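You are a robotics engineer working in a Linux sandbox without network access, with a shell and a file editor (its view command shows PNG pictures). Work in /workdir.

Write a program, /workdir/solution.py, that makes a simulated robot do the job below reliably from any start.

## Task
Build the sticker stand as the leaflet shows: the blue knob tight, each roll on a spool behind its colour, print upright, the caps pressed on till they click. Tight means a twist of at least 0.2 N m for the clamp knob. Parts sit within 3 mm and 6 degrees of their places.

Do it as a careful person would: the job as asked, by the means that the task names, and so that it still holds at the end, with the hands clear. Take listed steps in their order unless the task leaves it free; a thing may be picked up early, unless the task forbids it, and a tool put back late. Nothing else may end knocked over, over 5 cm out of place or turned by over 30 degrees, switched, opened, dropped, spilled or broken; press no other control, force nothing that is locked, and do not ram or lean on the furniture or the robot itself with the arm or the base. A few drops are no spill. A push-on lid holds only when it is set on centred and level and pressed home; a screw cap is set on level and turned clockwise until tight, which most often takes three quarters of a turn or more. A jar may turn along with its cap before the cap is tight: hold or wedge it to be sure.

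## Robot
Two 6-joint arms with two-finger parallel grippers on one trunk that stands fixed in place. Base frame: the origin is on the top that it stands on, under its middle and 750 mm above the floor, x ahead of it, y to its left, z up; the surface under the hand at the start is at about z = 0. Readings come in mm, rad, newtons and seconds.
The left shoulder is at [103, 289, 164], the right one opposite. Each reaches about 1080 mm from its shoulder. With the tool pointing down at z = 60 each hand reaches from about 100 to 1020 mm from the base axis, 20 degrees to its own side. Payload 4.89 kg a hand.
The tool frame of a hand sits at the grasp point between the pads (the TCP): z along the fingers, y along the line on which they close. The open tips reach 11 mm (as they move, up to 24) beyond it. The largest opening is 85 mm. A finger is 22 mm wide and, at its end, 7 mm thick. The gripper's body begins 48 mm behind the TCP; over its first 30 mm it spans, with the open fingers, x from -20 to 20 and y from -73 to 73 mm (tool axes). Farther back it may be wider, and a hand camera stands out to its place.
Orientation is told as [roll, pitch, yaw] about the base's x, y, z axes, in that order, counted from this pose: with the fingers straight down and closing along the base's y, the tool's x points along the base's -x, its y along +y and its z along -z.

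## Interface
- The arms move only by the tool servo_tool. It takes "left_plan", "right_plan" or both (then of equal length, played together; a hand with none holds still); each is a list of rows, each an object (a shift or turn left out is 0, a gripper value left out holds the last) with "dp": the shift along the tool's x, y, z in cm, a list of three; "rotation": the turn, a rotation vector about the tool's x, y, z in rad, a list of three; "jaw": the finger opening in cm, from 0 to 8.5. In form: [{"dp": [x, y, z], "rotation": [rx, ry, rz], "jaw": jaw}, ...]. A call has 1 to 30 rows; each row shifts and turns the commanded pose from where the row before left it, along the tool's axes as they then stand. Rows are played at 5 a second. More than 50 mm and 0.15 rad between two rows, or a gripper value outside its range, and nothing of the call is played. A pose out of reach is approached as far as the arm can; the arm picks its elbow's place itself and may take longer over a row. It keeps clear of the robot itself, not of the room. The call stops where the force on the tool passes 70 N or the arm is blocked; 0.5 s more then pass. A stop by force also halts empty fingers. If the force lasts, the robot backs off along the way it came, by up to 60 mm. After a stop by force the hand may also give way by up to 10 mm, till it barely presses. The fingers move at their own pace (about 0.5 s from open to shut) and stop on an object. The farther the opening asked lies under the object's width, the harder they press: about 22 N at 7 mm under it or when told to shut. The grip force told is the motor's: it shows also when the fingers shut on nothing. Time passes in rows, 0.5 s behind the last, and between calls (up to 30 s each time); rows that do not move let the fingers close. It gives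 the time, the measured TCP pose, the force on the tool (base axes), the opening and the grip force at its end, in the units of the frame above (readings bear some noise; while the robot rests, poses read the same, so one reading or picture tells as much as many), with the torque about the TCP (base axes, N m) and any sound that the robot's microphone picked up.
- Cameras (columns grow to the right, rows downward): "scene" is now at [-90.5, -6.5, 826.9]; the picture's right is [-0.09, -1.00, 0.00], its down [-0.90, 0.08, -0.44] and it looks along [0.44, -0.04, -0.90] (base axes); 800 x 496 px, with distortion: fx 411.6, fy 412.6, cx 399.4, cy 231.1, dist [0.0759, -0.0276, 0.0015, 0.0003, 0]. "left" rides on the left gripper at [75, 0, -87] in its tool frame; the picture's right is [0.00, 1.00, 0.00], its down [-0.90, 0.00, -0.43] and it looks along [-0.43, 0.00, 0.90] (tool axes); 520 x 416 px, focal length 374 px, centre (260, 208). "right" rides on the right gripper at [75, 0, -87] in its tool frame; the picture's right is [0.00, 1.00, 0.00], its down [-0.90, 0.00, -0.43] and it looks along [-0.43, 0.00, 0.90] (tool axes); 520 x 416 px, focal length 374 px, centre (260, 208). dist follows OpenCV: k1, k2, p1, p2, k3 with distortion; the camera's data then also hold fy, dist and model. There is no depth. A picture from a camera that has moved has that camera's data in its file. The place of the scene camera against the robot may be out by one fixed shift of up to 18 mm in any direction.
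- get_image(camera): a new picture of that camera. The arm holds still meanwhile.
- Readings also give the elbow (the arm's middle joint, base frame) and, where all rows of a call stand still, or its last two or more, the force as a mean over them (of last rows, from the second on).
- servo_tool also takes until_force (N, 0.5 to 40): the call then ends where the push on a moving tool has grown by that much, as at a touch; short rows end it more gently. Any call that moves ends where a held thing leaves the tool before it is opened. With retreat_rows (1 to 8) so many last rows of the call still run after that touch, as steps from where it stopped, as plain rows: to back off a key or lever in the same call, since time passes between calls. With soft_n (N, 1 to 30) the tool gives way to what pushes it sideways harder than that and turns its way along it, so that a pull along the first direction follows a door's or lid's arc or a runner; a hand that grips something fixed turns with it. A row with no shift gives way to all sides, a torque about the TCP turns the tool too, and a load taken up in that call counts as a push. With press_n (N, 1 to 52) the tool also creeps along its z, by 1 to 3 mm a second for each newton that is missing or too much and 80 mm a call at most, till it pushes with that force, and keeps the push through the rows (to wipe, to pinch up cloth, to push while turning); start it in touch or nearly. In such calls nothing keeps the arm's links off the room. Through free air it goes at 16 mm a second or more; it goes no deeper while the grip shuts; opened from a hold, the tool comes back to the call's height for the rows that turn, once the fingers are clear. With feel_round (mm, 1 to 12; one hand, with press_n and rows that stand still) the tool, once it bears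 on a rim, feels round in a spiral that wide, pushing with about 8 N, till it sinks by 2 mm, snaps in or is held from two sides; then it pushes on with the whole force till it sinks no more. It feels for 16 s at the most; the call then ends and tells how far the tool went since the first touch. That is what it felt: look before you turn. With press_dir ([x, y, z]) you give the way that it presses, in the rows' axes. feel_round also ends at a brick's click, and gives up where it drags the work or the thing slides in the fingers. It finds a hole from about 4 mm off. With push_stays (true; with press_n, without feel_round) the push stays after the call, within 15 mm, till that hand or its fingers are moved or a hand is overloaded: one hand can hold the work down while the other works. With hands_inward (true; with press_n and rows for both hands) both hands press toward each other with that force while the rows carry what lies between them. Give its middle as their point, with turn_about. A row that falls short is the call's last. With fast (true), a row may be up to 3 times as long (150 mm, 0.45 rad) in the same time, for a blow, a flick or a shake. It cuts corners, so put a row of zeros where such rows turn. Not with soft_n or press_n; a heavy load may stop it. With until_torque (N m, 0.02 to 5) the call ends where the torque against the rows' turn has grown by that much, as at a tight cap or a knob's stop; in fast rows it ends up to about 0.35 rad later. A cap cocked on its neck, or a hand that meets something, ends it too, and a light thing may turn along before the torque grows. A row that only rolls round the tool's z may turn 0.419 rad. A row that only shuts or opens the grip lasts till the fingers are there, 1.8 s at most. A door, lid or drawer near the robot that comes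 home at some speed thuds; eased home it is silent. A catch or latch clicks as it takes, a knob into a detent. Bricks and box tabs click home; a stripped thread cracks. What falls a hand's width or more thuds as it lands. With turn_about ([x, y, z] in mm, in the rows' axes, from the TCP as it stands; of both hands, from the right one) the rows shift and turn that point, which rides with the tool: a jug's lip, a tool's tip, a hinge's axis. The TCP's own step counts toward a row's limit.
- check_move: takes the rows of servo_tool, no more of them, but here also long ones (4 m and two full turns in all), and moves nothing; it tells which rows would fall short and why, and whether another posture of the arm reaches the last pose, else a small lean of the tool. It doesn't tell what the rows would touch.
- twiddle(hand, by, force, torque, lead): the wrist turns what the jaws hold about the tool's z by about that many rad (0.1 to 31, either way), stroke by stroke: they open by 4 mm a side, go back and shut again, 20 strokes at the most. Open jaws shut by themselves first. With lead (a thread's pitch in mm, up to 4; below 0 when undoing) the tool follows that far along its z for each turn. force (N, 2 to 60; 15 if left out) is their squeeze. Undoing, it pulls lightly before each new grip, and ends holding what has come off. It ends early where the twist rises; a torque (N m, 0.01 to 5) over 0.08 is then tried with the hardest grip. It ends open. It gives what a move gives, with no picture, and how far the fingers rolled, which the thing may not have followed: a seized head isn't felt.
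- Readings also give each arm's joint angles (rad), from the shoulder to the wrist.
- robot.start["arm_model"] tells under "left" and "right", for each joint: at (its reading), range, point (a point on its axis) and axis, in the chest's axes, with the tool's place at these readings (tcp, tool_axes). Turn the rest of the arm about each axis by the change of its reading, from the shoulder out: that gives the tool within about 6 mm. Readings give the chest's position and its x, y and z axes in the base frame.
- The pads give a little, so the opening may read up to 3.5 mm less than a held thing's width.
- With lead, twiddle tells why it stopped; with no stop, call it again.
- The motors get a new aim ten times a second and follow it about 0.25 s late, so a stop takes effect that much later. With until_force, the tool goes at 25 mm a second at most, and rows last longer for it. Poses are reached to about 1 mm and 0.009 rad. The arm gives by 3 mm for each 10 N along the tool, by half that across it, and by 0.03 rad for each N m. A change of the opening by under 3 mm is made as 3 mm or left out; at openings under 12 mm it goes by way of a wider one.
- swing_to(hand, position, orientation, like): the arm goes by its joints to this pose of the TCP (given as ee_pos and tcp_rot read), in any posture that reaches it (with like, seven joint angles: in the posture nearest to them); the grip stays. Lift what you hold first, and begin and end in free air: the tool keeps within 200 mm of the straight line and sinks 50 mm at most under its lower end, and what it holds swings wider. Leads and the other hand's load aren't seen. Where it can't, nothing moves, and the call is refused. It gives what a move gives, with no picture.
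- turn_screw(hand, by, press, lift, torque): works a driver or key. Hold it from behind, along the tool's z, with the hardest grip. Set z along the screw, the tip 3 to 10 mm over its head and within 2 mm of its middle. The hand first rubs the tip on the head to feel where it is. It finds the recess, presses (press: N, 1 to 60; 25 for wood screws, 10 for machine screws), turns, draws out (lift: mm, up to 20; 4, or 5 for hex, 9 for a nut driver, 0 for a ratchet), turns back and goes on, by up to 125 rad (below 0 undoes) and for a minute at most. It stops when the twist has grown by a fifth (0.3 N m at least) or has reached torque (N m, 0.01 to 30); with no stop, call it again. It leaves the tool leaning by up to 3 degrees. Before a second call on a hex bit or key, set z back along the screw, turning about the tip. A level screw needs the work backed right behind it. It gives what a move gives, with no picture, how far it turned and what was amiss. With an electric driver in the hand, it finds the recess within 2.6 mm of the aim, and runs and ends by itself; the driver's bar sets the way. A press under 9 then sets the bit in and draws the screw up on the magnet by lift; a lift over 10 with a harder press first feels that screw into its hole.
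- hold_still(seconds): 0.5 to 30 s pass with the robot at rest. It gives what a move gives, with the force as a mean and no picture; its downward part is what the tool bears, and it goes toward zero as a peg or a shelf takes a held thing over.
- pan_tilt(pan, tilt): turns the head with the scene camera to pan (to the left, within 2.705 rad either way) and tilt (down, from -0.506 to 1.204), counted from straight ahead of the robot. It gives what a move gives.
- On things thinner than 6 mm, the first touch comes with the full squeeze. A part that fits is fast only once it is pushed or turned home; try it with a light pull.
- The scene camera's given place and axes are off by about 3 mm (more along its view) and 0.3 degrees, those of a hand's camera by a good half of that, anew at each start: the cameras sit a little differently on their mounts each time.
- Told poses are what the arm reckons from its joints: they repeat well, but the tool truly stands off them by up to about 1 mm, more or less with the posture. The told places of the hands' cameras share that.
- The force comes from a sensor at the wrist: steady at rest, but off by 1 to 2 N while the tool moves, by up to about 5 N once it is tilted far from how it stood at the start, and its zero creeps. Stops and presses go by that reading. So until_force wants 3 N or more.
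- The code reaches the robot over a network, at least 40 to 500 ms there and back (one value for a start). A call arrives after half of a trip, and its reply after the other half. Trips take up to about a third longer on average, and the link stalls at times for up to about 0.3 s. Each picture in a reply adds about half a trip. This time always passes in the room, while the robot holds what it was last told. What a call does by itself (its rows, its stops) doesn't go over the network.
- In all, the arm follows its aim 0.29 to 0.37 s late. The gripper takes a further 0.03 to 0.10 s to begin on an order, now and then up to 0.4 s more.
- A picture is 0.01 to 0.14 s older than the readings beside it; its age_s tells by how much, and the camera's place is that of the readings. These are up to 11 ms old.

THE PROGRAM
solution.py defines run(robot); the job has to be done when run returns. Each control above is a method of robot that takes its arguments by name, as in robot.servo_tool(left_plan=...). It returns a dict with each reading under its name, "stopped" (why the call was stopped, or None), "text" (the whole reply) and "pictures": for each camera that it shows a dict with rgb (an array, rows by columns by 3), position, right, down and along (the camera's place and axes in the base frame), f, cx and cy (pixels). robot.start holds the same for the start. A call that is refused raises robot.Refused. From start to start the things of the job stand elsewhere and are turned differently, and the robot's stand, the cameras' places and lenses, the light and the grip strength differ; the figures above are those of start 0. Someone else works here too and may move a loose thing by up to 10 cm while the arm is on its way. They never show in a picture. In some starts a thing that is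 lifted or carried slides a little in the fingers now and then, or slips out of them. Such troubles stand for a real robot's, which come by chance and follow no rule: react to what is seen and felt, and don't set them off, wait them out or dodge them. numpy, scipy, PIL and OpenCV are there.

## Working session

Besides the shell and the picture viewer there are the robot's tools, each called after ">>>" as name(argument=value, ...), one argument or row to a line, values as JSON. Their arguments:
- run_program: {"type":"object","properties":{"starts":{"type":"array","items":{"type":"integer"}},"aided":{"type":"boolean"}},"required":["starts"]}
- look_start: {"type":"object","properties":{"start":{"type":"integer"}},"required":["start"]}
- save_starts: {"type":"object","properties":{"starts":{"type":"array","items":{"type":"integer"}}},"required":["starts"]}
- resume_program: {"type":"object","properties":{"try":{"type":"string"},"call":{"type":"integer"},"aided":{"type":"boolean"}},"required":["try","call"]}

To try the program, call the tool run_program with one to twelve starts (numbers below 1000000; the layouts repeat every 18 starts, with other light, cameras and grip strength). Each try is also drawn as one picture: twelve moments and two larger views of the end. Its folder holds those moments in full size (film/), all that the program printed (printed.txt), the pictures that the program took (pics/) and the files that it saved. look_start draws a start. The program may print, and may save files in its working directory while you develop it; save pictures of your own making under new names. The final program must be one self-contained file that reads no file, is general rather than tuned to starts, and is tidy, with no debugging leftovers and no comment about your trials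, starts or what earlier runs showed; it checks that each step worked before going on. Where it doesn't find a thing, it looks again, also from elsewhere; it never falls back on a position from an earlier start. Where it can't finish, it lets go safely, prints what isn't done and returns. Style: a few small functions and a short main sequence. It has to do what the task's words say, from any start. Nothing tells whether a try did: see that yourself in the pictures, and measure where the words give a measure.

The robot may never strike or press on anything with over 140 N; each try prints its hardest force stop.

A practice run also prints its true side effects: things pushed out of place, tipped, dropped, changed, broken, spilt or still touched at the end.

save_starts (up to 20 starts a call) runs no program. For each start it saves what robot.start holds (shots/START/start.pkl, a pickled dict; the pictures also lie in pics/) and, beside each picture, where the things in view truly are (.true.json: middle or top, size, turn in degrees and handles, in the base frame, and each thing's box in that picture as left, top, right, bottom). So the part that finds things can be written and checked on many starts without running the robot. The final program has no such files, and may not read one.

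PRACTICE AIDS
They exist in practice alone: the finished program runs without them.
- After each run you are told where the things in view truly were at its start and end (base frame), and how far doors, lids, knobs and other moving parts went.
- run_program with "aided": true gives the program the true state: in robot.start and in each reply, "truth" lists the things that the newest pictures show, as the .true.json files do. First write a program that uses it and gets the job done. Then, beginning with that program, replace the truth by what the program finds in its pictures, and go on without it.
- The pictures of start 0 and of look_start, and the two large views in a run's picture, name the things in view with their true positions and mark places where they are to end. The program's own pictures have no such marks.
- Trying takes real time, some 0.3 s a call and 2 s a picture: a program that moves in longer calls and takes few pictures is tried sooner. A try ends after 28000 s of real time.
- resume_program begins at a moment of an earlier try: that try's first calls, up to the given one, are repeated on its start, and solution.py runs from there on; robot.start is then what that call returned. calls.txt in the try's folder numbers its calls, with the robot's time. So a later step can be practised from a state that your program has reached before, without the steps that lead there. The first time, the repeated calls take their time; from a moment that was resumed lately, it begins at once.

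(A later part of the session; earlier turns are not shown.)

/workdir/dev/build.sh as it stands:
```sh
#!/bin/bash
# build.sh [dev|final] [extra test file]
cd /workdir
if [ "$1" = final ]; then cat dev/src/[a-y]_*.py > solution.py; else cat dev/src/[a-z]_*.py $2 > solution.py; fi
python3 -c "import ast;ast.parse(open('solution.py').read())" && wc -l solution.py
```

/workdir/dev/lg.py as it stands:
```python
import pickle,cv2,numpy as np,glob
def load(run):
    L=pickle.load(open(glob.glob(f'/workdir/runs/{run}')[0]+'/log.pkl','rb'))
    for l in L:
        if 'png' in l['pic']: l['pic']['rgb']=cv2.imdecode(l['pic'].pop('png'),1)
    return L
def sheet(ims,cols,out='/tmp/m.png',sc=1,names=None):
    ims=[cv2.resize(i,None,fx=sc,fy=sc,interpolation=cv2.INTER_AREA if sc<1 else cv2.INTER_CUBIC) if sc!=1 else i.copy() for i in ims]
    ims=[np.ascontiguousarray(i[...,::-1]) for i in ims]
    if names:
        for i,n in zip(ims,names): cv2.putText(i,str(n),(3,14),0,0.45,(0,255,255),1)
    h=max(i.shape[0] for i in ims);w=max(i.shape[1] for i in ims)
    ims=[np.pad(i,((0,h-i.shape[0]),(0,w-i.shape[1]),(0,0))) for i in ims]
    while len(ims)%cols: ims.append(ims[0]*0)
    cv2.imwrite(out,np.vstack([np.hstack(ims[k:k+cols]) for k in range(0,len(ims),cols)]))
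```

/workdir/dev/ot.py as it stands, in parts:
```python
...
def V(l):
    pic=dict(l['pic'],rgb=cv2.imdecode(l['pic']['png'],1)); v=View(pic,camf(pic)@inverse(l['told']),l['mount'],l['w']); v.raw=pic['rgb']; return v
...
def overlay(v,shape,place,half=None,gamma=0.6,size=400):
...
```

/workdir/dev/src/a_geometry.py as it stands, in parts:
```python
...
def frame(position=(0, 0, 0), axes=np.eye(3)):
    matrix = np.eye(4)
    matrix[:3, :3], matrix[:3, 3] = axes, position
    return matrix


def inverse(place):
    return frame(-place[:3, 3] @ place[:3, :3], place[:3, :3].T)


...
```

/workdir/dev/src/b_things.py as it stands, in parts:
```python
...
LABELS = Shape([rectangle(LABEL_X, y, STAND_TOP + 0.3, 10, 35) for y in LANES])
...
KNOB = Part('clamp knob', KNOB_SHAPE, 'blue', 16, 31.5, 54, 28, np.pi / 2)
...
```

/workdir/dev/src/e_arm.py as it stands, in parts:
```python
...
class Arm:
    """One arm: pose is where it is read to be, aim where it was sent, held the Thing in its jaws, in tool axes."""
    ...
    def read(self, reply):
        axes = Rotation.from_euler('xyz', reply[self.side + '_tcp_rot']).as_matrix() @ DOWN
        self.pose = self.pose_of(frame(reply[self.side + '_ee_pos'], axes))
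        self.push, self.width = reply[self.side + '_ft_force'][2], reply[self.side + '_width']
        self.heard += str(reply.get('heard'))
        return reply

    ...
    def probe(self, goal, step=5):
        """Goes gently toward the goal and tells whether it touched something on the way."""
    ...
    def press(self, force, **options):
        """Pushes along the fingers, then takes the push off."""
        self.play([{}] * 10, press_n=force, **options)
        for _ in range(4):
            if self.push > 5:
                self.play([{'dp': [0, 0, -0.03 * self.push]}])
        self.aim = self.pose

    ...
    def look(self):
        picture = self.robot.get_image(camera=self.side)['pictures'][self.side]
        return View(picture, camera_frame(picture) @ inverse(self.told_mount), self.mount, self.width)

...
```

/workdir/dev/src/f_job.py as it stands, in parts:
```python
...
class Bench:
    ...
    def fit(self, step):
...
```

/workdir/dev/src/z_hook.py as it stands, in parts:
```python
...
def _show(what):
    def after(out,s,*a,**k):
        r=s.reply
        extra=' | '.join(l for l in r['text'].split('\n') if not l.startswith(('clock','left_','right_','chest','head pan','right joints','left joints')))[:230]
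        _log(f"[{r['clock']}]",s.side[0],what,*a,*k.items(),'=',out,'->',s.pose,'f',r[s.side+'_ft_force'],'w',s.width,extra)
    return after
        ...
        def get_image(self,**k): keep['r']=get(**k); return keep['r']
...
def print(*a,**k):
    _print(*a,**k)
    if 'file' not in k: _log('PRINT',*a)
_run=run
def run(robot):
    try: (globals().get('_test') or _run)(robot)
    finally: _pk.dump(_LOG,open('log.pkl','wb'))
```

>>> run_program(
  starts=[28,41],
)

```text
start 28: the program ran to its end; ended at 369 s after 142 calls; force stops 0; side effects: none; picture: runs/015_start28/film.png
truly, at the start (base frame, mm): roll spool middle [360.0, 200.0, 32.0], turned -90.0 degrees; red sticker roll middle [365.0, -370.0, 28.0], turned -90.0 degrees; roll spool middle [235.0, 205.0, 32.0], turned -90.0 degrees; yellow sticker roll middle [274.0, -276.0, 28.0], turned 73.0 degrees; roll spool middle [300.0, 310.0, 32.0], turned -90.0 degrees; green sticker roll middle [380.0, -275.0, 28.0], turned -90.0 degrees; guide bar middle [188.0, -40.0, 34.0], turned -90.0 degrees; spindle cap middle [200.0, -275.0, 19.0], turned -90.0 degrees; spindle cap middle [205.0, -350.0, 19.0], turned -90.0 degrees; spindle cap middle [280.0, -365.0, 19.0], turned -90.0 degrees; clamp knob middle [207.0, 275.0, 17.0], turned 17.0 degrees; leaflet middle [545.0, -40.0, 133.0], turned -90.0 degrees; sticker stand base middle [320.0, -40.0, 45.0], turned -90.0 degrees; sticker kit board middle [295.0, -40.0, 19.0], turned -90.0 degrees
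truly, at the end (base frame, mm): roll spool middle [360.0, 200.0, 32.0], turned -90.0 degrees; roll spool middle [235.0, 205.0, 32.0], turned -90.0 degrees; roll spool middle [300.0, 310.0, 32.0], turned -90.0 degrees; guide bar middle [266.0, -40.0, 46.0], turned -90.0 degrees; clamp knob middle [265.0, -40.0, 41.0], turned -25.0 degrees; sticker stand base middle [320.0, -40.0, 45.0], turned -90.0 degrees; sticker kit board middle [295.0, -40.0, 19.0], turned -90.0 degrees; leaflet middle [545.0, -40.0, 133.0], turned -90.0 degrees
spool: it is not where it should be
spool: it is not where it should be
spool: it is not where it should be
spool: it is not where it should be
spool: it is not where it should be
spool: it is not where it should be
Not done: spool

start 41: the program ran to its end; ended at 502 s after 287 calls; force stops 0; side effects: none; picture: runs/015_start41/film.png
truly, at the start (base frame, mm): roll spool middle [360.0, 200.0, 32.0], turned -90.0 degrees; red sticker roll middle [365.0, -370.0, 28.0], turned -90.0 degrees; roll spool middle [235.0, 205.0, 32.0], turned -90.0 degrees; yellow sticker roll middle [285.0, -275.0, 28.0], turned -90.0 degrees; roll spool middle [300.0, 310.0, 32.0], turned -90.0 degrees; green sticker roll middle [380.0, -275.0, 28.0], turned -90.0 degrees; guide bar middle [133.0, 26.0, 32.0], turned 105.0 degrees; spindle cap middle [200.0, -275.0, 19.0], turned -90.0 degrees; spindle cap middle [205.0, -350.0, 19.0], turned -90.0 degrees; spindle cap middle [280.0, -365.0, 19.0], turned -90.0 degrees; clamp knob middle [215.0, 304.0, 17.0], turned -96.0 degrees; leaflet middle [549.0, -21.0, 133.0], turned -91.0 degrees; sticker stand base middle [320.0, -40.0, 45.0], turned -90.0 degrees; sticker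 kit board middle [295.0, -40.0, 19.0], turned -90.0 degrees
truly, at the end (base frame, mm): roll spool middle [360.0, 200.0, 32.0], turned -90.0 degrees; red sticker roll middle [365.0, -370.0, 28.0], turned -90.0 degrees; roll spool middle [235.0, 205.0, 32.0], turned -90.0 degrees; yellow sticker roll middle [285.0, -275.0, 28.0], turned -90.0 degrees; roll spool middle [300.0, 310.0, 32.0], turned -90.0 degrees; green sticker roll middle [380.0, -275.0, 28.0], turned -90.0 degrees; guide bar middle [265.0, -41.0, 46.0], turned 90.0 degrees; spindle cap middle [200.0, -275.0, 19.0], turned -90.0 degrees; spindle cap middle [205.0, -350.0, 19.0], turned -90.0 degrees; spindle cap middle [280.0, -365.0, 19.0], turned -90.0 degrees; clamp knob middle [301.0, 63.0, 36.0], turned -26.0 degrees; sticker stand base middle [320.0, -40.0, 45.0], turned -90.0 degrees; sticker kit board middle [295.0, -40.0, 19.0], turned -90.0 degrees
guide bar: it is not where it should be
guide bar: it is not where it should be
guide bar: it is not where it should be
guide bar: it is not where it should be
clamp knob: it does not get tight
clamp knob: it is not to be seen
clamp knob: it is not to be seen
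clamp knob: it is not to be seen
clamp knob: it is not to be seen
clamp knob: it is not to be seen
Not done: clamp knob
```

```bash
cd /workdir && grep -n -B14 -m1 "PRINT spool" runs/015_start28/log.txt | cut -c1-260; echo; grep -n -E "follow|PRINT|FIT|stand|probe|press|twiddle" runs/015_start41/log.txt | cut -c1-300 | head -60
```

```text
73-  follow clamp knob OK [265.22 -40.12  33.13] tilt 0.0 yaw 0.2 d [-0.05 -0.19  0.56] score 0.82 colour True
74-== FIT clamp knob (-55, 0, 32) None
75-[264.5] r go [370.   200.42 280.     0.     0.45  -0.  ] = None -> [369.7  200.8  279.2    0.     0.44   0.  ] f [0.6, 0.8, 0.2] w 85.1 
76-look 14 _lk survey
77-  survey (np.float64(340.0), np.float64(200.41644178123784)) stand [320.27 -39.73   0.57] tilt 0.0 yaw 0.2 [('spool', [299.0, 312.0, 4.0], 0), ('spool', [360.0, 201.0, 4.0], 0), ('spool', [233.0, 205.0, 4.0], 0), ('cap', [200.0, -273.0, 11.0], 0), ('yellow 
78-[268.7] r go [359.78 200.72 135.     0.     0.     0.  ] = None -> [359.7 200.2 135.2  -0.    0.    0. ] f [-0.2, -0.2, 0.9] w 85.1 
79-[270.0] r jaw 50 = None -> [359.6 200.2 135.    0.    0.    0. ] f [0.0, -0.1, 0.9] w 49.9 
80-look 15 _lk pick
81-  follow spool OK [359.68 200.4    7.02] tilt 0.0 yaw 0.0 d [-0.1  -0.32  3.12] score 0.78 colour True
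82-[271.6] r go [359.68 200.4  135.     0.    -0.     0.  ] = None -> [359.6 200.2 135.    0.    0.    0. ] f [-0.2, -0.1, 0.6] w 49.9 
83-[275.9] r probe [359.68 200.4   49.02   0.    -0.     0.  ] ('step', 10) = False -> [359.7 200.3  48.7  -0.    0.   -0. ] f [-0.4, -0.1, 0.6] w 49.9 
84-look 16 _lk pick
85-  follow spool LOST [359.91 200.31   7.78] tilt 0.4 yaw -0.0 d [ 0.23 -0.09  0.76] score 0.78 colour False
86-== FIT spool (35, -100, 23) RAISED
87:PRINT spool: it is not where it should be

10:  survey (270, 0) stand [319.39 -39.98   0.83] tilt 0.0 yaw -0.1 [('spool', [234.0, 207.0, 5.0], 0), ('guide bar', [132.0, 27.0, -2.0], 0)]
13:  survey (270, 270) stand [319.39 -39.98   0.83] tilt 0.0 yaw -0.1 [('spool', [300.0, 311.0, 6.0], 0), ('clamp knob', [213.0, 305.0, 1.0], 0), ('spool', [360.0, 200.0, 6.0], 0), ('spool', [234.0, 205.0, 6.0], 0), ('guide bar', [132.0, 27.0, -2.0], 0)]
16:  survey (270, -270) stand [319.39 -39.98   0.83] tilt 0.0 yaw -0.1 [('yellow roll', [284.0, -275.0, 11.0], 0), ('red roll', [364.0, -370.0, 10.0], 0), ('cap', [200.0, -275.0, 13.0], 0), ('green roll', [379.0, -275.0, 9.0], 0), ('cap', [205.0, -350.0, 10.0], 0), ('cap', [279.0, -365.0, 7.0], 0), 
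19:  survey (np.float64(200.0), np.float64(26.59093356109089)) stand [319.39 -39.98   0.83] tilt 0.0 yaw -0.1 [('guide bar', [135.0, 26.0, 6.0], 3), ('spool', [235.0, 206.0, 6.0], 0), ('yellow roll', [284.0, -275.0, 11.0], 0), ('red roll', [364.0, -370.0, 10.0], 0), ('cap', [200.0, -275.0, 13.0], 0)
23:  follow guide bar OK [136.12  24.48   8.19] tilt 6.6 yaw 14.7 d [ 1.12 -1.55  2.31] score 0.74 colour True
25:[41.6] r probe [133.03  24.84  35.01  -0.11   0.04   1.82] ('step', 10) = False -> [132.8   25.1   34.3   -0.11   0.04   1.82] f [-0.1, 0.0, 0.3] w 46.1 
27:  follow guide bar LOST [135.99  25.41   6.11] tilt 7.2 yaw 14.6 d [-0.13  0.92 -2.08] score 0.85 colour False
28:== FIT guide bar (-55, 0, 20) RAISED
29:PRINT guide bar: it is not where it should be
35:  survey (np.float64(200.0), np.float64(25.1)) stand [319.39 -39.98   0.83] tilt 0.0 yaw -0.1 [('guide bar', [135.0, 26.0, 7.0], 4), ('spool', [235.0, 206.0, 6.0], 0), ('yellow roll', [284.0, -275.0, 11.0], 0), ('red roll', [364.0, -370.0, 10.0], 0), ('cap', [200.0, -275.0, 13.0], 0), ('green rol
39:  follow guide bar OK [136.09  24.54   8.14] tilt 6.7 yaw 14.7 d [ 1.03 -1.41  1.48] score 0.75 colour True
41:[63.3] r probe [132.96  24.95  34.96  -0.11   0.04   1.82] ('step', 10) = False -> [133.2   25.2   35.4   -0.11   0.05   1.82] f [0.5, -0.2, 0.7] w 46.1 
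43:  follow guide bar LOST [136.09  25.65   6.4 ] tilt 6.7 yaw 14.6 d [ 0.    1.11 -1.74] score 0.84 colour False
44:== FIT guide bar (-55, 0, 20) RAISED
45:PRINT guide bar: it is not where it should be
51:  survey (np.float64(200.0), np.float64(25.2)) stand [319.39 -39.98   0.83] tilt 0.0 yaw -0.1 [('spool', [235.0, 207.0, 5.0], 0), ('guide bar', [134.0, 25.0, 4.0], 0), ('yellow roll', [284.0, -275.0, 11.0], 0), ('red roll', [364.0, -370.0, 10.0], 0), ('cap', [200.0, -275.0, 13.0], 0), ('green rol
55:  follow guide bar OK [135.3   24.37   7.81] tilt 3.0 yaw 14.5 d [ 1.21 -0.86  3.36] score 0.61 colour True
57:[85.5] r probe [134.1   25.15  34.78  -0.04   0.04   1.82] ('step', 10) = False -> [133.5   24.9   34.6   -0.04   0.04   1.82] f [0.7, 0.0, 0.3] w 46.1 
59:  follow guide bar LOST [135.68  25.19   6.2 ] tilt 3.1 yaw 14.5 d [ 0.38  0.82 -1.61] score 0.72 colour False
60:== FIT guide bar (-55, 0, 20) RAISED
61:PRINT guide bar: it is not where it should be
67:  survey (np.float64(200.0), np.float64(24.9)) stand [319.39 -39.98   0.83] tilt 0.0 yaw -0.1 [('spool', [235.0, 207.0, 5.0], 0), ('guide bar', [135.0, 26.0, 5.0], 2), ('yellow roll', [284.0, -275.0, 11.0], 0), ('red roll', [364.0, -370.0, 10.0], 0), ('cap', [200.0, -275.0, 13.0], 0), ('green rol
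71:  follow guide bar OK [136.    24.6    8.26] tilt 4.9 yaw 14.6 d [ 1.44 -1.31  2.78] score 0.68 colour True
73:[107.7] r probe [133.75  25.22  35.16  -0.07   0.04   1.82] ('step', 10) = False -> [133.8   24.8   34.8   -0.08   0.05   1.83] f [0.2, -0.1, 0.7] w 46.1 
75:  follow guide bar LOST [135.82  25.29   6.35] tilt 5.7 yaw 14.6 d [-0.17  0.69 -1.91] score 0.77 colour False
76:== FIT guide bar (-55, 0, 20) RAISED
77:PRINT guide bar: it is not where it should be
83:  survey (np.float64(200.0), np.float64(24.8)) stand [319.39 -39.98   0.83] tilt 0.0 yaw -0.1 [('spool', [235.0, 207.0, 6.0], 0), ('guide bar', [133.0, 26.0, 1.0], 0), ('yellow roll', [284.0, -275.0, 11.0], 0), ('red roll', [364.0, -370.0, 10.0], 0), ('cap', [200.0, -275.0, 13.0], 0), ('green rol
87:  follow guide bar OK [135.    23.94   8.61] tilt 3.0 yaw 14.4 d [ 1.66 -1.77  7.97] score 0.58 colour True
89:[129.7] r probe [135.03  25.34  35.58   0.01   0.05   1.82] ('step', 10) = False -> [134.5   25.3   35.5    0.01   0.05   1.82] f [0.0, 0.3, 0.4] w 46.1 
91:  follow guide bar OK [134.65  25.4    5.6 ] tilt 2.5 yaw 14.4 d [-0.35  1.46 -3.01] score 0.70 colour True
96:look 19 _lk look_at_stand
97:  stand [319.66 -40.57   0.44] tilt 0.0 yaw -0.0 score 0.72
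98:  follow guide bar OK [263.66 -40.81  48.54] tilt 0.0 yaw 0.1 d [-0.2   0.22  0.55] score 0.60 colour True
100:[140.0] r probe [264.91 -42.07  47.05   0.     0.01   1.57] ('step', 4) = True -> [265.   -41.9   51.1    0.     0.01   1.57] f [0.4, 0.2, -1.9] w 22.0 stopped in row 7 (right hand): the force on the tool changed by as much as was asked; the commanded pose now lies on the row's line, as far alon
105:look 20 _lk look_at_stand
106:  stand [319.95 -40.65   0.69] tilt 0.0 yaw -0.1 score 0.92
107:  follow guide bar OK [265.   -40.45  22.32] tilt 0.0 yaw 0.1 d [0.05 0.15 1.63] score 0.63 colour True
108:== FIT guide bar (-55, 0, 20) None
111:  survey (np.float64(212.93705787578986), np.float64(305.28664456446097)) stand [319.95 -40.65   0.69] tilt 0.0 yaw -0.1 [('clamp knob', [214.0, 304.0, 2.0], 0), ('spool', [300.0, 310.0, 5.0], 0), ('spool', [234.0, 204.0, 6.0], 0), ('spool', [360.0, 200.0, 6.0], 0), ('yellow roll', [284.0, -275.
115:  follow clamp knob OK [214.78 303.9    8.16] tilt 0.0 yaw -0.0 d [ 0.53 -0.28  5.76] score 0.80 colour True
117:[161.3] r probe [214.78 303.9   36.16  -0.    -0.     1.57] ('step', 10) = False -> [215.3  304.1   35.8   -0.     0.     1.57] f [-0.3, 0.0, 0.6] w 54.0 
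119:  follow clamp knob OK [214.74 303.88   8.  ] tilt 0.0 yaw -0.0 d [-0.04 -0.02 -0.16] score 0.60 colour True
124:look 24 _lk look_at_stand
125:  stand [320.12 -40.32   0.34] tilt 0.0 yaw -0.0 score 0.87
126:  follow clamp knob OK [265.64 -40.42  49.1 ] tilt 0.0 yaw 0.0 d [-0.01  1.02  0.32] score 0.64 colour True
128:[172.2] r probe [265.28 -41.29  57.02   0.     0.     1.57] ('step', 4) = True -> [265.5  -41.2   67.     0.     0.     1.57] f [-0.7, 0.1, 0.6] w 31.0 stopped in row 4 (right hand): the force on the tool changed by as much as was asked; the commanded pose now lies on the row's line, as far alon
129:[205.8] r twiddle = RAISED -> [265.   -40.6   65.3   -0.    -0.     1.22] f [-0.4, -0.4, 0.6] w 0.0 fingers rolled: 0.0 | strokes: 0 | stopped: the jaws are shut, and hold nothing
130:== FIT clamp knob (-55, 0, 32) RAISED
131:PRINT clamp knob: it does not get tight
137:  survey (np.float64(265.0), np.float64(-40.6)) stand [319.36 -39.88   1.03] tilt 0.0 yaw -0.0 [('yellow roll', [284.0, -273.0, 11.0], 0), ('spool', [234.0, 207.0, 7.0], 0), ('cap', [199.0, -274.0, 10.0], 0), ('spool', [300.0, 310.0, 5.0], 0), ('spool', [360.0, 200.0, 6.0], 0), ('red roll', [364
140:  survey (270, 0) stand [319.42 -39.77   1.35] tilt 0.0 yaw -0.0 [('spool', [234.0, 207.0, 6.0], 0), ('yellow roll', [284.0, -273.0, 11.0], 0), ('cap', [199.0, -274.0, 10.0], 0), ('spool', [300.0, 310.0, 5.0], 0), ('spool', [360.0, 200.0, 6.0], 0), ('red roll', [364.0, -370.0, 10.0], 0), ('green
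143:  survey (270, 270) stand [319.42 -39.77   1.35] tilt 0.0 yaw -0.0 [('spool', [300.0, 311.0, 5.0], 0), ('spool', [360.0, 199.0, 5.0], 0), ('spool', [234.0, 205.0, 5.0], 0), ('yellow roll', [284.0, -273.0, 11.0], 0), ('cap', [199.0, -274.0, 10.0], 0), ('red roll', [364.0, -370.0, 10.0], 0), ('gre
146:  survey (270, -270) stand [319.42 -39.77   1.35] tilt 0.0 yaw -0.0 [('yellow roll', [285.0, -275.0, 10.0], 0), ('red roll', [364.0, -370.0, 9.0], 0), ('cap', [200.0, -275.0, 13.0], 0), ('green roll', [380.0, -275.0, 8.0], 0), ('cap', [205.0, -350.0, 10.0], 0), ('cap', [279.0, -365.0, 8.0], 0), 
149:  survey (170, 150) stand [319.42 -39.77   1.35] tilt 0.0 yaw -0.0 [('spool', [235.0, 206.0, 7.0], 0), ('yellow roll', [285.0, -275.0, 10.0], 0), ('red roll', [364.0, -370.0, 9.0], 0), ('cap', [200.0, -275.0, 13.0], 0), ('green roll', [380.0, -275.0, 8.0], 0), ('cap', [205.0, -350.0, 10.0], 0), 
152:  survey (170, -150) stand [319.42 -39.77   1.35] tilt 0.0 yaw -0.0 [('yellow roll', [284.0, -274.0, 10.0], 0), ('cap', [200.0, -275.0, 7.0], 0), ('cap', [204.0, -349.0, 9.0], 0), ('spool', [235.0, 206.0, 7.0], 0), ('red roll', [364.0, -370.0, 9.0], 0), ('green roll', [380.0, -275.0, 8.0], 0), (
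156:  survey (340, 380) stand [319.42 -39.77   1.35] tilt 0.0 yaw -0.0 [('spool', [234.0, 204.0, 5.0], 0), ('spool', [360.0, 199.0, 4.0], 0), ('spool', [300.0, 310.0, 5.0], 0), ('yellow roll', [284.0, -274.0, 10.0], 0), ('cap', [200.0, -275.0, 7.0], 0), ('cap', [204.0, -349.0, 9.0], 0), ('red roll',
159:  survey (340, -380) stand [319.42 -39.77   1.35] tilt 0.0 yaw -0.0 [('red roll', [365.0, -370.0, 10.0], 0), ('yellow roll', [285.0, -275.0, 9.0], 0), ('green roll', [380.0, -275.0, 9.0], 0), ('cap', [202.0, -276.0, 14.0], 0), ('cap', [281.0, -365.0, 14.0], 0), ('cap', [206.0, -350.0, 11.0], 0),
162:  survey (170, 380) stand [319.42 -39.77   1.35] tilt 0.0 yaw -0.0 [('spool', [301.0, 309.0, 5.0], 0), ('red roll', [365.0, -370.0, 10.0], 0), ('yellow roll', [285.0, -275.0, 9.0], 0), ('green roll', [380.0, -275.0, 9.0], 0), ('cap', [202.0, -276.0, 14.0], 0), ('cap', [281.0, -365.0, 14.0], 0), 
165:  survey (170, -380) stand [319.42 -39.77   1.35] tilt 0.0 yaw -0.0 [('red roll', [365.0, -370.0, 6.0], 0), ('yellow roll', [284.0, -276.0, 10.0], 0), ('cap', [204.0, -351.0, 14.0], 0), ('cap', [200.0, -275.0, 8.0], 0), ('cap', [280.0, -365.0, 7.0], 0), ('green roll', [380.0, -276.0, 7.0], 2), (
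```

```bash
cd /workdir && sed -n 92,108p runs/015_start41/log.txt | cut -c1-220; sed -n 120,130p runs/015_start41/log.txt | cut -c1-200; grep -n twiddle runs/015_start41/calls.txt; cat > dev/show.py <<'E'
"""show.py run i j k ... : sheet of logged pictures"""
from ot import *
L=pickle.load(open(glob.glob(f'/workdir/runs/{sys.argv[1]}')[0]+'/log.pkl','rb'))
idx=[int(a) for a in sys.argv[2:]]
sheet([(255*(cv2.imdecode(L[i]['pic']['png'],1)[::-1,::-1]/255.)**0.75).astype(np.uint8) for i in idx],min(3,len(idx)),names=[f"{i} {L[i]['tag'][4:]}" for i in idx])
E
cd dev && python3 show.py 015_start41 19 20 22 23 24 25
```

```text
[131.9] r jaw 0 = None -> [134.5   25.2   35.8    0.01   0.05   1.82] f [-0.2, -0.2, 1.2] w 22.3 
[133.1] r go [135.03  25.34  85.02   0.01   0.05   1.82] 25 = None -> [134.5   25.1   84.8    0.01   0.05   1.82] f [0.0, 0.2, -3.0] w 22.3 
[135.1] r go [264.54 -41.34  84.99   0.     0.01   1.57] 25 = None -> [264.4  -41.7   84.9    0.01   0.01   1.57] f [-0.3, 0.4, -2.0] w 22.3 
[136.1] r go [264.54 -41.34  78.99   0.     0.01   1.57] 15 = None -> [264.4  -41.3   78.4    0.     0.01   1.57] f [-0.1, 0.1, -1.9] w 22.3 
look 19 _lk look_at_stand
  stand [319.66 -40.57   0.44] tilt 0.0 yaw -0.0 score 0.72
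  follow guide bar OK [263.66 -40.81  48.54] tilt 0.0 yaw 0.1 d [-0.2   0.22  0.55] score 0.60 colour True
[137.7] r go [264.92 -42.22  75.05   0.     0.01   1.57] = None -> [264.9  -41.7   75.     0.     0.01   1.57] f [0.1, 0.2, -1.6] w 22.3 
[140.0] r probe [264.91 -42.07  47.05   0.     0.01   1.57] ('step', 4) = True -> [265.   -41.9   51.1    0.     0.01   1.57] f [0.4, 0.2, -1.9] w 22.0 stopped in row 7 (right hand): the force on the tool changed by as m
[141.2] r jaw 46 = None -> [265.   -41.9   51.2    0.     0.01   1.57] f [0.2, 0.0, 0.5] w 46.1 
[142.6] r go [265.07 -41.5  135.     0.     0.01   1.57] = None -> [264.6  -41.4  135.7   -0.     0.01   1.57] f [0.1, 0.2, 0.6] w 46.1 
[143.8] r jaw 85 = None -> [264.7  -41.4  135.7    0.     0.01   1.57] f [0.1, 0.4, 0.4] w 85.0 
[144.8] r go [264.93 -41.47 145.     0.     0.     1.57] = None -> [264.6  -41.4  144.8    0.     0.01   1.57] f [0.0, 0.0, -0.3] w 85.0 
look 20 _lk look_at_stand
  stand [319.95 -40.65   0.69] tilt 0.0 yaw -0.1 score 0.92
  follow guide bar OK [265.   -40.45  22.32] tilt 0.0 yaw 0.1 d [0.05 0.15 1.63] score 0.63 colour True
== FIT guide bar (-55, 0, 20) None
[162.8] r jaw 0 = None -> [215.3  304.1   36.    -0.     0.     1.57] f [-0.1, -0.2, 0.7] w 31.7 
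[164.2] r go [214.78 303.9  110.68  -0.    -0.     1.57] 25 = None -> [215.   303.4  110.2   -0.     0.     1.57] f [-0.1, 0.3, 0.1] w 31.7 
[167.8] r go [264.95 -40.38 110.68   0.     0.     1.57] 25 = None -> [265.6  -40.5  109.8   -0.     0.     1.57] f [-0.1, 0.2, 0.2] w 31.7 
[169.2] r go [264.95 -40.38  76.68   0.     0.     1.57] 15 = None -> [265.5  -40.7   76.7   -0.     0.     1.57] f [0.2, 0.1, 0.7] w 31.7 
look 24 _lk look_at_stand
  stand [320.12 -40.32   0.34] tilt 0.0 yaw -0.0 score 0.87
  follow clamp knob OK [265.64 -40.42  49.1 ] tilt 0.0 yaw 0.0 d [-0.01  1.02  0.32] score 0.64 colour True
[170.8] r go [265.14 -41.11  73.02   0.     0.     1.57] = None -> [265.6  -41.7   72.6   -0.     0.     1.57] f [0.0, 0.2, 0.1] w 31.7 
[172.2] r probe [265.28 -41.29  57.02   0.     0.     1.57] ('step', 4) = True -> [265.5  -41.2   67.     0.     0.     1.57] f [-0.7, 0.1, 0.6] w 31.0 stopped in row 4 (right hand): the force on the 
[205.8] r twiddle = RAISED -> [265.   -40.6   65.3   -0.    -0.     1.22] f [-0.4, -0.4, 0.6] w 0.0 fingers rolled: 0.0 | strokes: 0 | stopped: the jaws are shut, and hold nothing
== FIT clamp knob (-55, 0, 32) RAISED
108:108 194.4 s twiddle
109:109 196.7 s twiddle
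110:110 199.0 s twiddle
111:111 201.3 s twiddle
112:112 203.6 s twiddle
113:113 205.8 s twiddle
```

View /tmp/m.png

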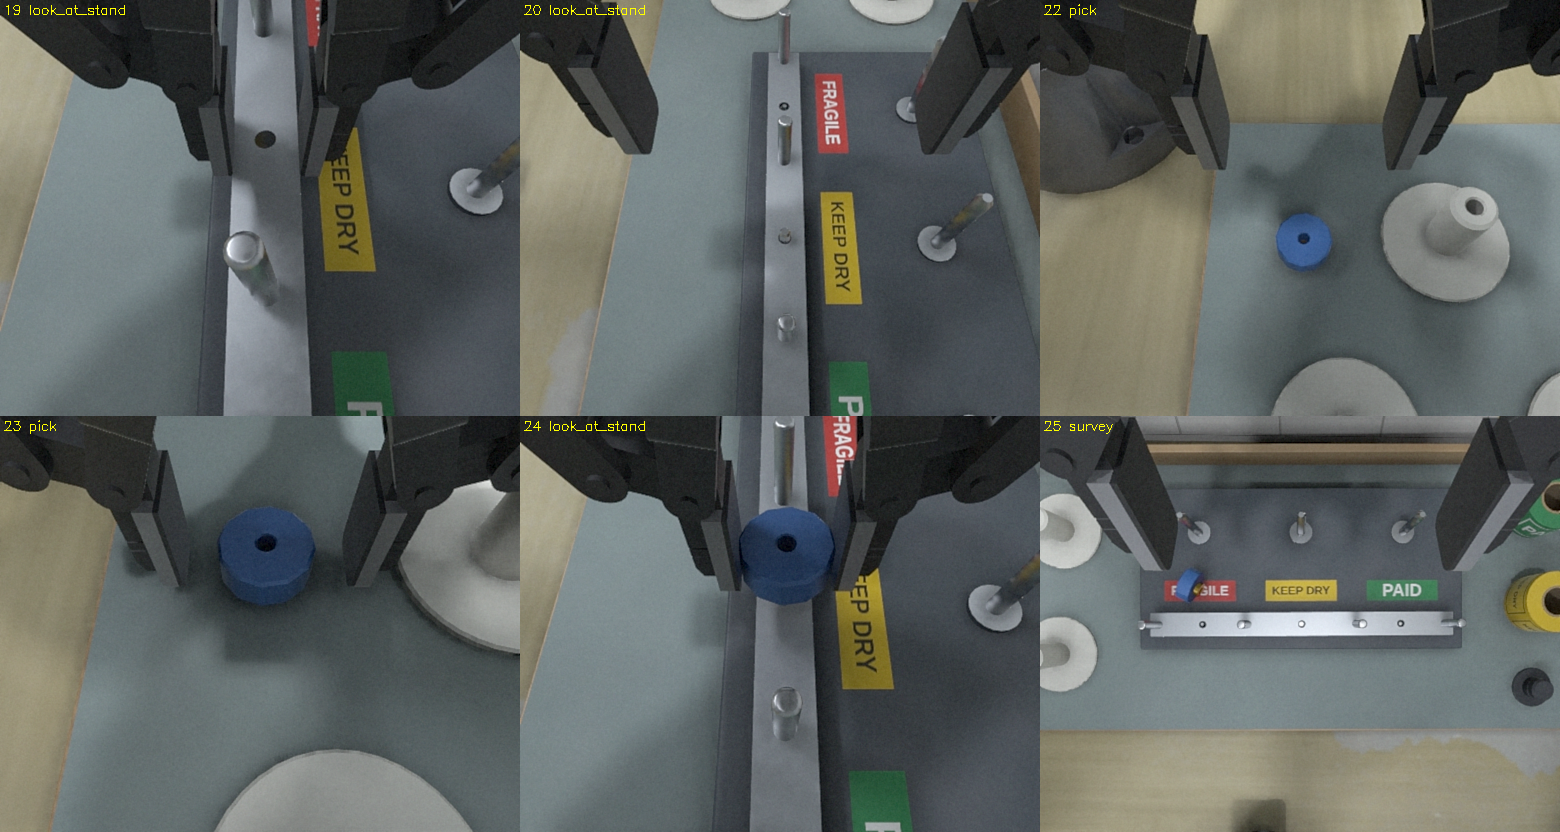

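```bash
cd /workdir && cat > /tmp/t.py <<'E'
def _test(robot):
    a=Arm(robot,'right'); a.look()
    r=a.read(robot.twiddle(hand='right',by=30,force=20,torque=0.35,lead=1.0)); _show('tw')(None,a); a.look()
E
dev/build.sh dev /tmp/t.py; sed -n 104,108p runs/015_start41/calls.txt
```

```text
787 solution.py
104 169.2 s servo_tool
105 169.3 s get_image
106 170.8 s servo_tool
107 172.2 s servo_tool
108 194.4 s twiddle
```

>>> resume_program(
  try="015_start41",
  call=107,
)

```text
start 41: the program crashed; ended at 172 s after 0 calls; force stops 0; side effects: ss nut is still touched; picture: runs/016_start41/film.png
truly, at the start (base frame, mm): roll spool middle [360.0, 200.0, 32.0], turned -90.0 degrees; red sticker roll middle [365.0, -370.0, 28.0], turned -90.0 degrees; roll spool middle [235.0, 205.0, 32.0], turned -90.0 degrees; yellow sticker roll middle [285.0, -275.0, 28.0], turned -90.0 degrees; roll spool middle [300.0, 310.0, 32.0], turned -90.0 degrees; green sticker roll middle [380.0, -275.0, 28.0], turned -90.0 degrees; guide bar middle [133.0, 26.0, 32.0], turned 105.0 degrees; spindle cap middle [200.0, -275.0, 19.0], turned -90.0 degrees; spindle cap middle [205.0, -350.0, 19.0], turned -90.0 degrees; spindle cap middle [280.0, -365.0, 19.0], turned -90.0 degrees; clamp knob middle [215.0, 304.0, 17.0], turned -96.0 degrees; leaflet middle [549.0, -21.0, 133.0], turned -91.0 degrees; sticker stand base middle [320.0, -40.0, 45.0], turned -90.0 degrees; sticker kit board middle [295.0, -40.0, 19.0], turned -90.0 degrees
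truly, at the end (base frame, mm): roll spool middle [360.0, 200.0, 32.0], turned -90.0 degrees; red sticker roll middle [365.0, -370.0, 28.0], turned -90.0 degrees; roll spool middle [235.0, 205.0, 32.0], turned -90.0 degrees; yellow sticker roll middle [285.0, -275.0, 28.0], turned -90.0 degrees; roll spool middle [300.0, 310.0, 32.0], turned -90.0 degrees; green sticker roll middle [380.0, -275.0, 28.0], turned -90.0 degrees; guide bar middle [265.0, -41.0, 46.0], turned 90.0 degrees; spindle cap middle [200.0, -275.0, 19.0], turned -90.0 degrees; spindle cap middle [205.0, -350.0, 19.0], turned -90.0 degrees; spindle cap middle [280.0, -365.0, 19.0], turned -90.0 degrees; clamp knob middle [265.0, -40.0, 50.0], turned -105.0 degrees; sticker kit board middle [295.0, -40.0, 19.0], turned -90.0 degrees; sticker stand base middle [320.0, -40.0, 45.0], turned -90.0 degrees; leaflet middle [549.0, -21.0, 133.0], turned -91.0 degrees
Traceback (most recent call last):
  File "solution.py", line 783, in run
    try: (globals().get('_test') or _run)(robot)
         ~~~~~~~~~~~~~~~~~~~~~~~~~~~~~~~~^^^^^^^
  File "solution.py", line 786, in _test
    a=Arm(robot,'right'); a.look()
  File "solution.py", line 372, in __init__
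    self.told_mount = self.mount = inverse(tool_frame(self.pose)) @ camera_frame(robot.start['pictures'][side])
                                                                                 ~~~~~~~~~~~~~~~~~~~~~~~^^^^^^
KeyError: 'right'
```

```bash
cd /workdir && for f in runs/01[23]*/log.txt; do grep -B4 -m1 "twiddle" $f | grep -E "probe|SEAT|twiddle" | cut -c1-135 | sed -E 's/ +/ /g; s/ f \[.*\] w/ w/' | tr '\n' '|' | cut -c1-330; echo; done
```

```text
[67.5] r probe [265.14 -40.3 61.9 -0. 0. 0. ] -> [265. -39.9 64.5 -0. 0. 0. ] f [-0.4 0.9 1.6] m [-0.14, -0.04,|SEAT ('clamp knob', [265.0, -40.0, 47.0], -89.0, 0, [38.0, 56.0])|[131.6] r twiddle -> [264.6 -39.8 61. -0. -0.01 -1.92] w 47.6 0.1 fingers rolled: 1|

[63.7] r probe [265.47 -90.25 60.88 0. -0. -0. ] -> [265.6 -90.5 63.6 0. -0.01 -0. ] f [ 0.5 -0.5 0.3] m [-0.02, |SEAT ('clamp knob', [265.0, -90.0, 47.0], -80.0, 0, [38.0, 56.0])|[127.3] r twiddle -> [264.8 -90.4 60.5 0.01 -0.01 -1.92] w 46.9 0.0 fingers rolled: 17.6|

[84.5] r probe [265.47 -39. 62.08 -0. -0. 0. ] -> [265.1 -39.7 65.1 -0. -0. 0. ] f [0.7 0.2 0.9] m [-0.04, 0.07, 0.0|SEAT ('clamp knob', [265.0, -40.0, 47.0], -88.0, 0, [38.0, 56.0])|[151.2] r twiddle -> [265.4 -39.8 61.6 0. -0.01 -1.91] w 47.9 0.0 fingers rolled: 17.628 |

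[68.8] r probe [265.57 -39.77 61.93 0. 0. -0. ] -> [265.7 -39.9 64.8 0. 0. -0. ] f [ 0.5 -0.8 0.3] m [-0.01, 0.08, |SEAT ('clamp knob', [265.0, -40.0, 47.0], -89.0, 0, [38.0, 56.0])|[132.9] r twiddle -> [264.8 -40. 61.9 0.01 -0.01 -1.92] w 48.0 0.0 fingers rolled: 17.|

[80.7] r probe [265.01 -90.51 63.01 -0. 0. 0. ] -> [264.7 -90.4 65.2 -0. 0. 0. ] f [-0.3 -0.2 0.8] m [-0.02, 0.02, |SEAT ('clamp knob', [265.0, -90.0, 47.0], -76.0, 0, [38.0, 56.0])|[146.4] r twiddle -> [265.1 -90.3 62.1 0.01 -0.01 -1.91] w 46.8 0.0 fingers rolled: 17.|

[73.3] r probe [265.25 -40.2 61.83 0. -0. -0. ] -> [265.1 -39.9 65.7 0. -0.01 -0. ] f [ 0.2 -0.2 1.5] m [0.01, -|SEAT ('clamp knob', [265.0, -40.0, 47.0], -97.0, 0, [38.0, 56.0])|[110.6] r twiddle -> [265.2 -40.1 65.9 0. -0. 0.21] w 47.2 0.0 fingers rolled: 6.8|

[90.1] r probe [265.5 -39.97 61.16 0. 0. -0. ] -> [266.1 -39.6 64.3 0. 0. -0. ] f [0.4 0. 1. ] m [0.07, -0.03, 0.0|SEAT ('clamp knob', [265.0, -40.0, 47.0], -46.0, 0, [38.0, 56.0])|[155.8] r twiddle -> [265. -39.3 63.2 -0. 0.01 -1.92] w 47.1 0.0 fingers rolled: 17.6|

[66.7] r probe [265.5 -40.4 62.03 -0. 0. 0. ] -> [264.7 -40.5 64.6 -0. 0. 0. ] f [-1. 0.8 0.5] m [-0.09, -0.1, |SEAT ('clamp knob', [265.0, -40.0, 47.0], -91.0, 0, [38.0, 56.0])|[130.7] r twiddle -> [264.7 -40.6 61.2 0. -0.01 -1.92] w 47.5 0.1 fingers rolled: 17|

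[66.4] r probe [265.37 -40.61 62.8 -0. 0. 0. ] -> [265.1 -40.2 65.2 -0. 0. 0. ] f [-0.3 0. 0.9] m [0.03, -0.03, |SEAT ('clamp knob', [265.0, -41.0, 47.0], -86.0, 0, [38.0, 56.0])|[131.4] r twiddle -> [264.6 -40.9 61.4 0.01 -0.01 -1.91] w 47.5 0.1 fingers rolled: 17|

[91.8] r probe [264.89 -40.65 62.26 -0. -0. -0. ] -> [264.5 -40.6 65. -0. -0. -0.01] f [-0.3 0.3 0.8] m [-0.03, |SEAT ('clamp knob', [265.0, -40.0, 47.0], -90.0, 0, [38.0, 56.0])|[158.9] r twiddle -> [264.6 -40.9 61.2 0.01 -0. -1.92] w 47.9 0.0 fingers rolled: 17.|
```

```bash
cd /workdir && python3 - <<'E'
s=open('dev/src/z_hook.py').read()
s=s.replace('''def run(robot):
    try:''','''def run(robot):
    if 'right' not in robot.start.get('pictures',{}) or 'left' not in robot.start.get('pictures',{}):
        robot.start['pictures']={s:robot.get_image(camera=s)['pictures'][s] for s in ('left','right')}
    try:''')
open('dev/src/z_hook.py','w').write(s)
E
cat > /tmp/t.py <<'E'
def _test(robot):
    a=Arm(robot,'right'); a.look()
    a.probe(a.aim-[0,0,5,0,0,0],step=2); a.look()
    a.press(12,feel_round=3); a.look()
    r=a.read(robot.twiddle(hand='right',by=30,force=20,torque=0.35,lead=1.0)); _show('tw')(None,a); a.look()
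E
dev/build.sh dev /tmp/t.py
```

```text
791 solution.py
```

>>> resume_program(
  try="015_start41",
  call=107,
)

```text
start 41: the program ran to its end; ended at 247 s after 9 calls; force stops 0; side effects: none; picture: runs/017_start41/film.png
truly, at the start (base frame, mm): roll spool middle [360.0, 200.0, 32.0], turned -90.0 degrees; red sticker roll middle [365.0, -370.0, 28.0], turned -90.0 degrees; roll spool middle [235.0, 205.0, 32.0], turned -90.0 degrees; yellow sticker roll middle [285.0, -275.0, 28.0], turned -90.0 degrees; roll spool middle [300.0, 310.0, 32.0], turned -90.0 degrees; green sticker roll middle [380.0, -275.0, 28.0], turned -90.0 degrees; guide bar middle [133.0, 26.0, 32.0], turned 105.0 degrees; spindle cap middle [200.0, -275.0, 19.0], turned -90.0 degrees; spindle cap middle [205.0, -350.0, 19.0], turned -90.0 degrees; spindle cap middle [280.0, -365.0, 19.0], turned -90.0 degrees; clamp knob middle [215.0, 304.0, 17.0], turned -96.0 degrees; leaflet middle [549.0, -21.0, 133.0], turned -91.0 degrees; sticker stand base middle [320.0, -40.0, 45.0], turned -90.0 degrees; sticker kit board middle [295.0, -40.0, 19.0], turned -90.0 degrees
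truly, at the end (base frame, mm): roll spool middle [360.0, 200.0, 32.0], turned -90.0 degrees; red sticker roll middle [365.0, -370.0, 28.0], turned -90.0 degrees; roll spool middle [235.0, 205.0, 32.0], turned -90.0 degrees; yellow sticker roll middle [285.0, -275.0, 28.0], turned -90.0 degrees; roll spool middle [300.0, 310.0, 32.0], turned -90.0 degrees; green sticker roll middle [380.0, -275.0, 28.0], turned -90.0 degrees; guide bar middle [265.0, -41.0, 46.0], turned 90.0 degrees; spindle cap middle [200.0, -275.0, 19.0], turned -90.0 degrees; spindle cap middle [205.0, -350.0, 19.0], turned -90.0 degrees; spindle cap middle [280.0, -365.0, 19.0], turned -90.0 degrees; clamp knob middle [265.0, -40.0, 44.0], turned -125.0 degrees; sticker kit board middle [295.0, -40.0, 19.0], turned -90.0 degrees; sticker stand base middle [320.0, -40.0, 45.0], turned -90.0 degrees; leaflet middle [549.0, -21.0, 133.0], turned -91.0 degrees
```

```bash
cd /workdir && cut -c1-330 runs/017_start41/log.txt; cd dev; python3 - <<'E'
from ot import *
L0=pickle.load(open('/workdir/runs/015_start41/log.pkl','rb')); L=pickle.load(open('/workdir/runs/017_start41/log.pkl','rb'))
ims=[]
for l in [L0[24]]+L:
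    l['mount']=L0[24]['mount']; l['told']=L0[24]['told']; v=V(l)
    ss,S=v.fit(LABELS,frame([320,-40,0]),(5,5,3),yaw=.02)
    sc,p=v.fit(KNOB.shape,frame(v.tool[:3,3]-[0,0,27]),(5,5,8),.08)
    print(round(ss,2),S[:3,3],round(sc,2),'in stand',(inverse(S)@p)[:3,3],np.degrees(p[:2,2]),'in hand',(inverse(v.tool)@p)[:3,3]); ims.append(overlay(v,KNOB.shape,p,half=80,size=380))
sheet(ims,5)
E
```

```text
look 0 _lk _test
[174.6] r probe [265.4  -41.3   61.9    0.     0.     1.57] ('step', 2) = True -> [265.6  -41.    64.7    0.     0.     1.57] f [0.1, 0.6, 1.1] w 31.0 stopped in row 3 (right hand): the force on the tool changed by as much as was asked; the commanded pose now lies on the row's line, as far along as the tool got
look 1 _lk _test
[179.8] r press 12 ('feel_round', 3) = None -> [265.   -42.    64.8   -0.    -0.01   1.57] f [-0.1, 1.1, 0.5] w 31.0 the right tool went since the first touch: [-0.4, -1.0, 0.1] | stopped in row 10 (right hand): it sank and bears again, or is held from two sides; the commanded pose is now the measured one
look 2 _lk _test
[247.0] r tw = None -> [264.8  -40.5   61.7    0.     0.02  -1.92] f [-0.2, 0.1, 0.3] w 47.2 fingers rolled: 19.199 | strokes: 7
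look 3 _lk _test
0.87 [320.13 -40.31   0.31] 0.61 in stand [-54.09  -0.14  48.84] [-1.25 -0.15] in hand [-0.9  -0.36 27.65]
0.85 [319.86 -40.35   0.08] 0.62 in stand [-54.75  -0.14  41.02] [-0.67  0.57] in hand [-1.5  -0.19 26.41]
0.82 [319.9  -40.5    0.38] 0.63 in stand [-54.46  -0.01  38.27] [-1.01  0.57] in hand [-1.37 -0.3  26.26]
0.8 [319.76 -40.46   0.24] 0.6 in stand [-54.66  -0.39  38.15] [-1.24 -0.09] in hand [-1.55 -0.35 26.37]
0.75 [320.93 -40.48   1.02] 0.71 in stand [-54.97   0.01  34.28] [-0.11 -0.09] in hand [ 0.3  -0.05 26.51]
```

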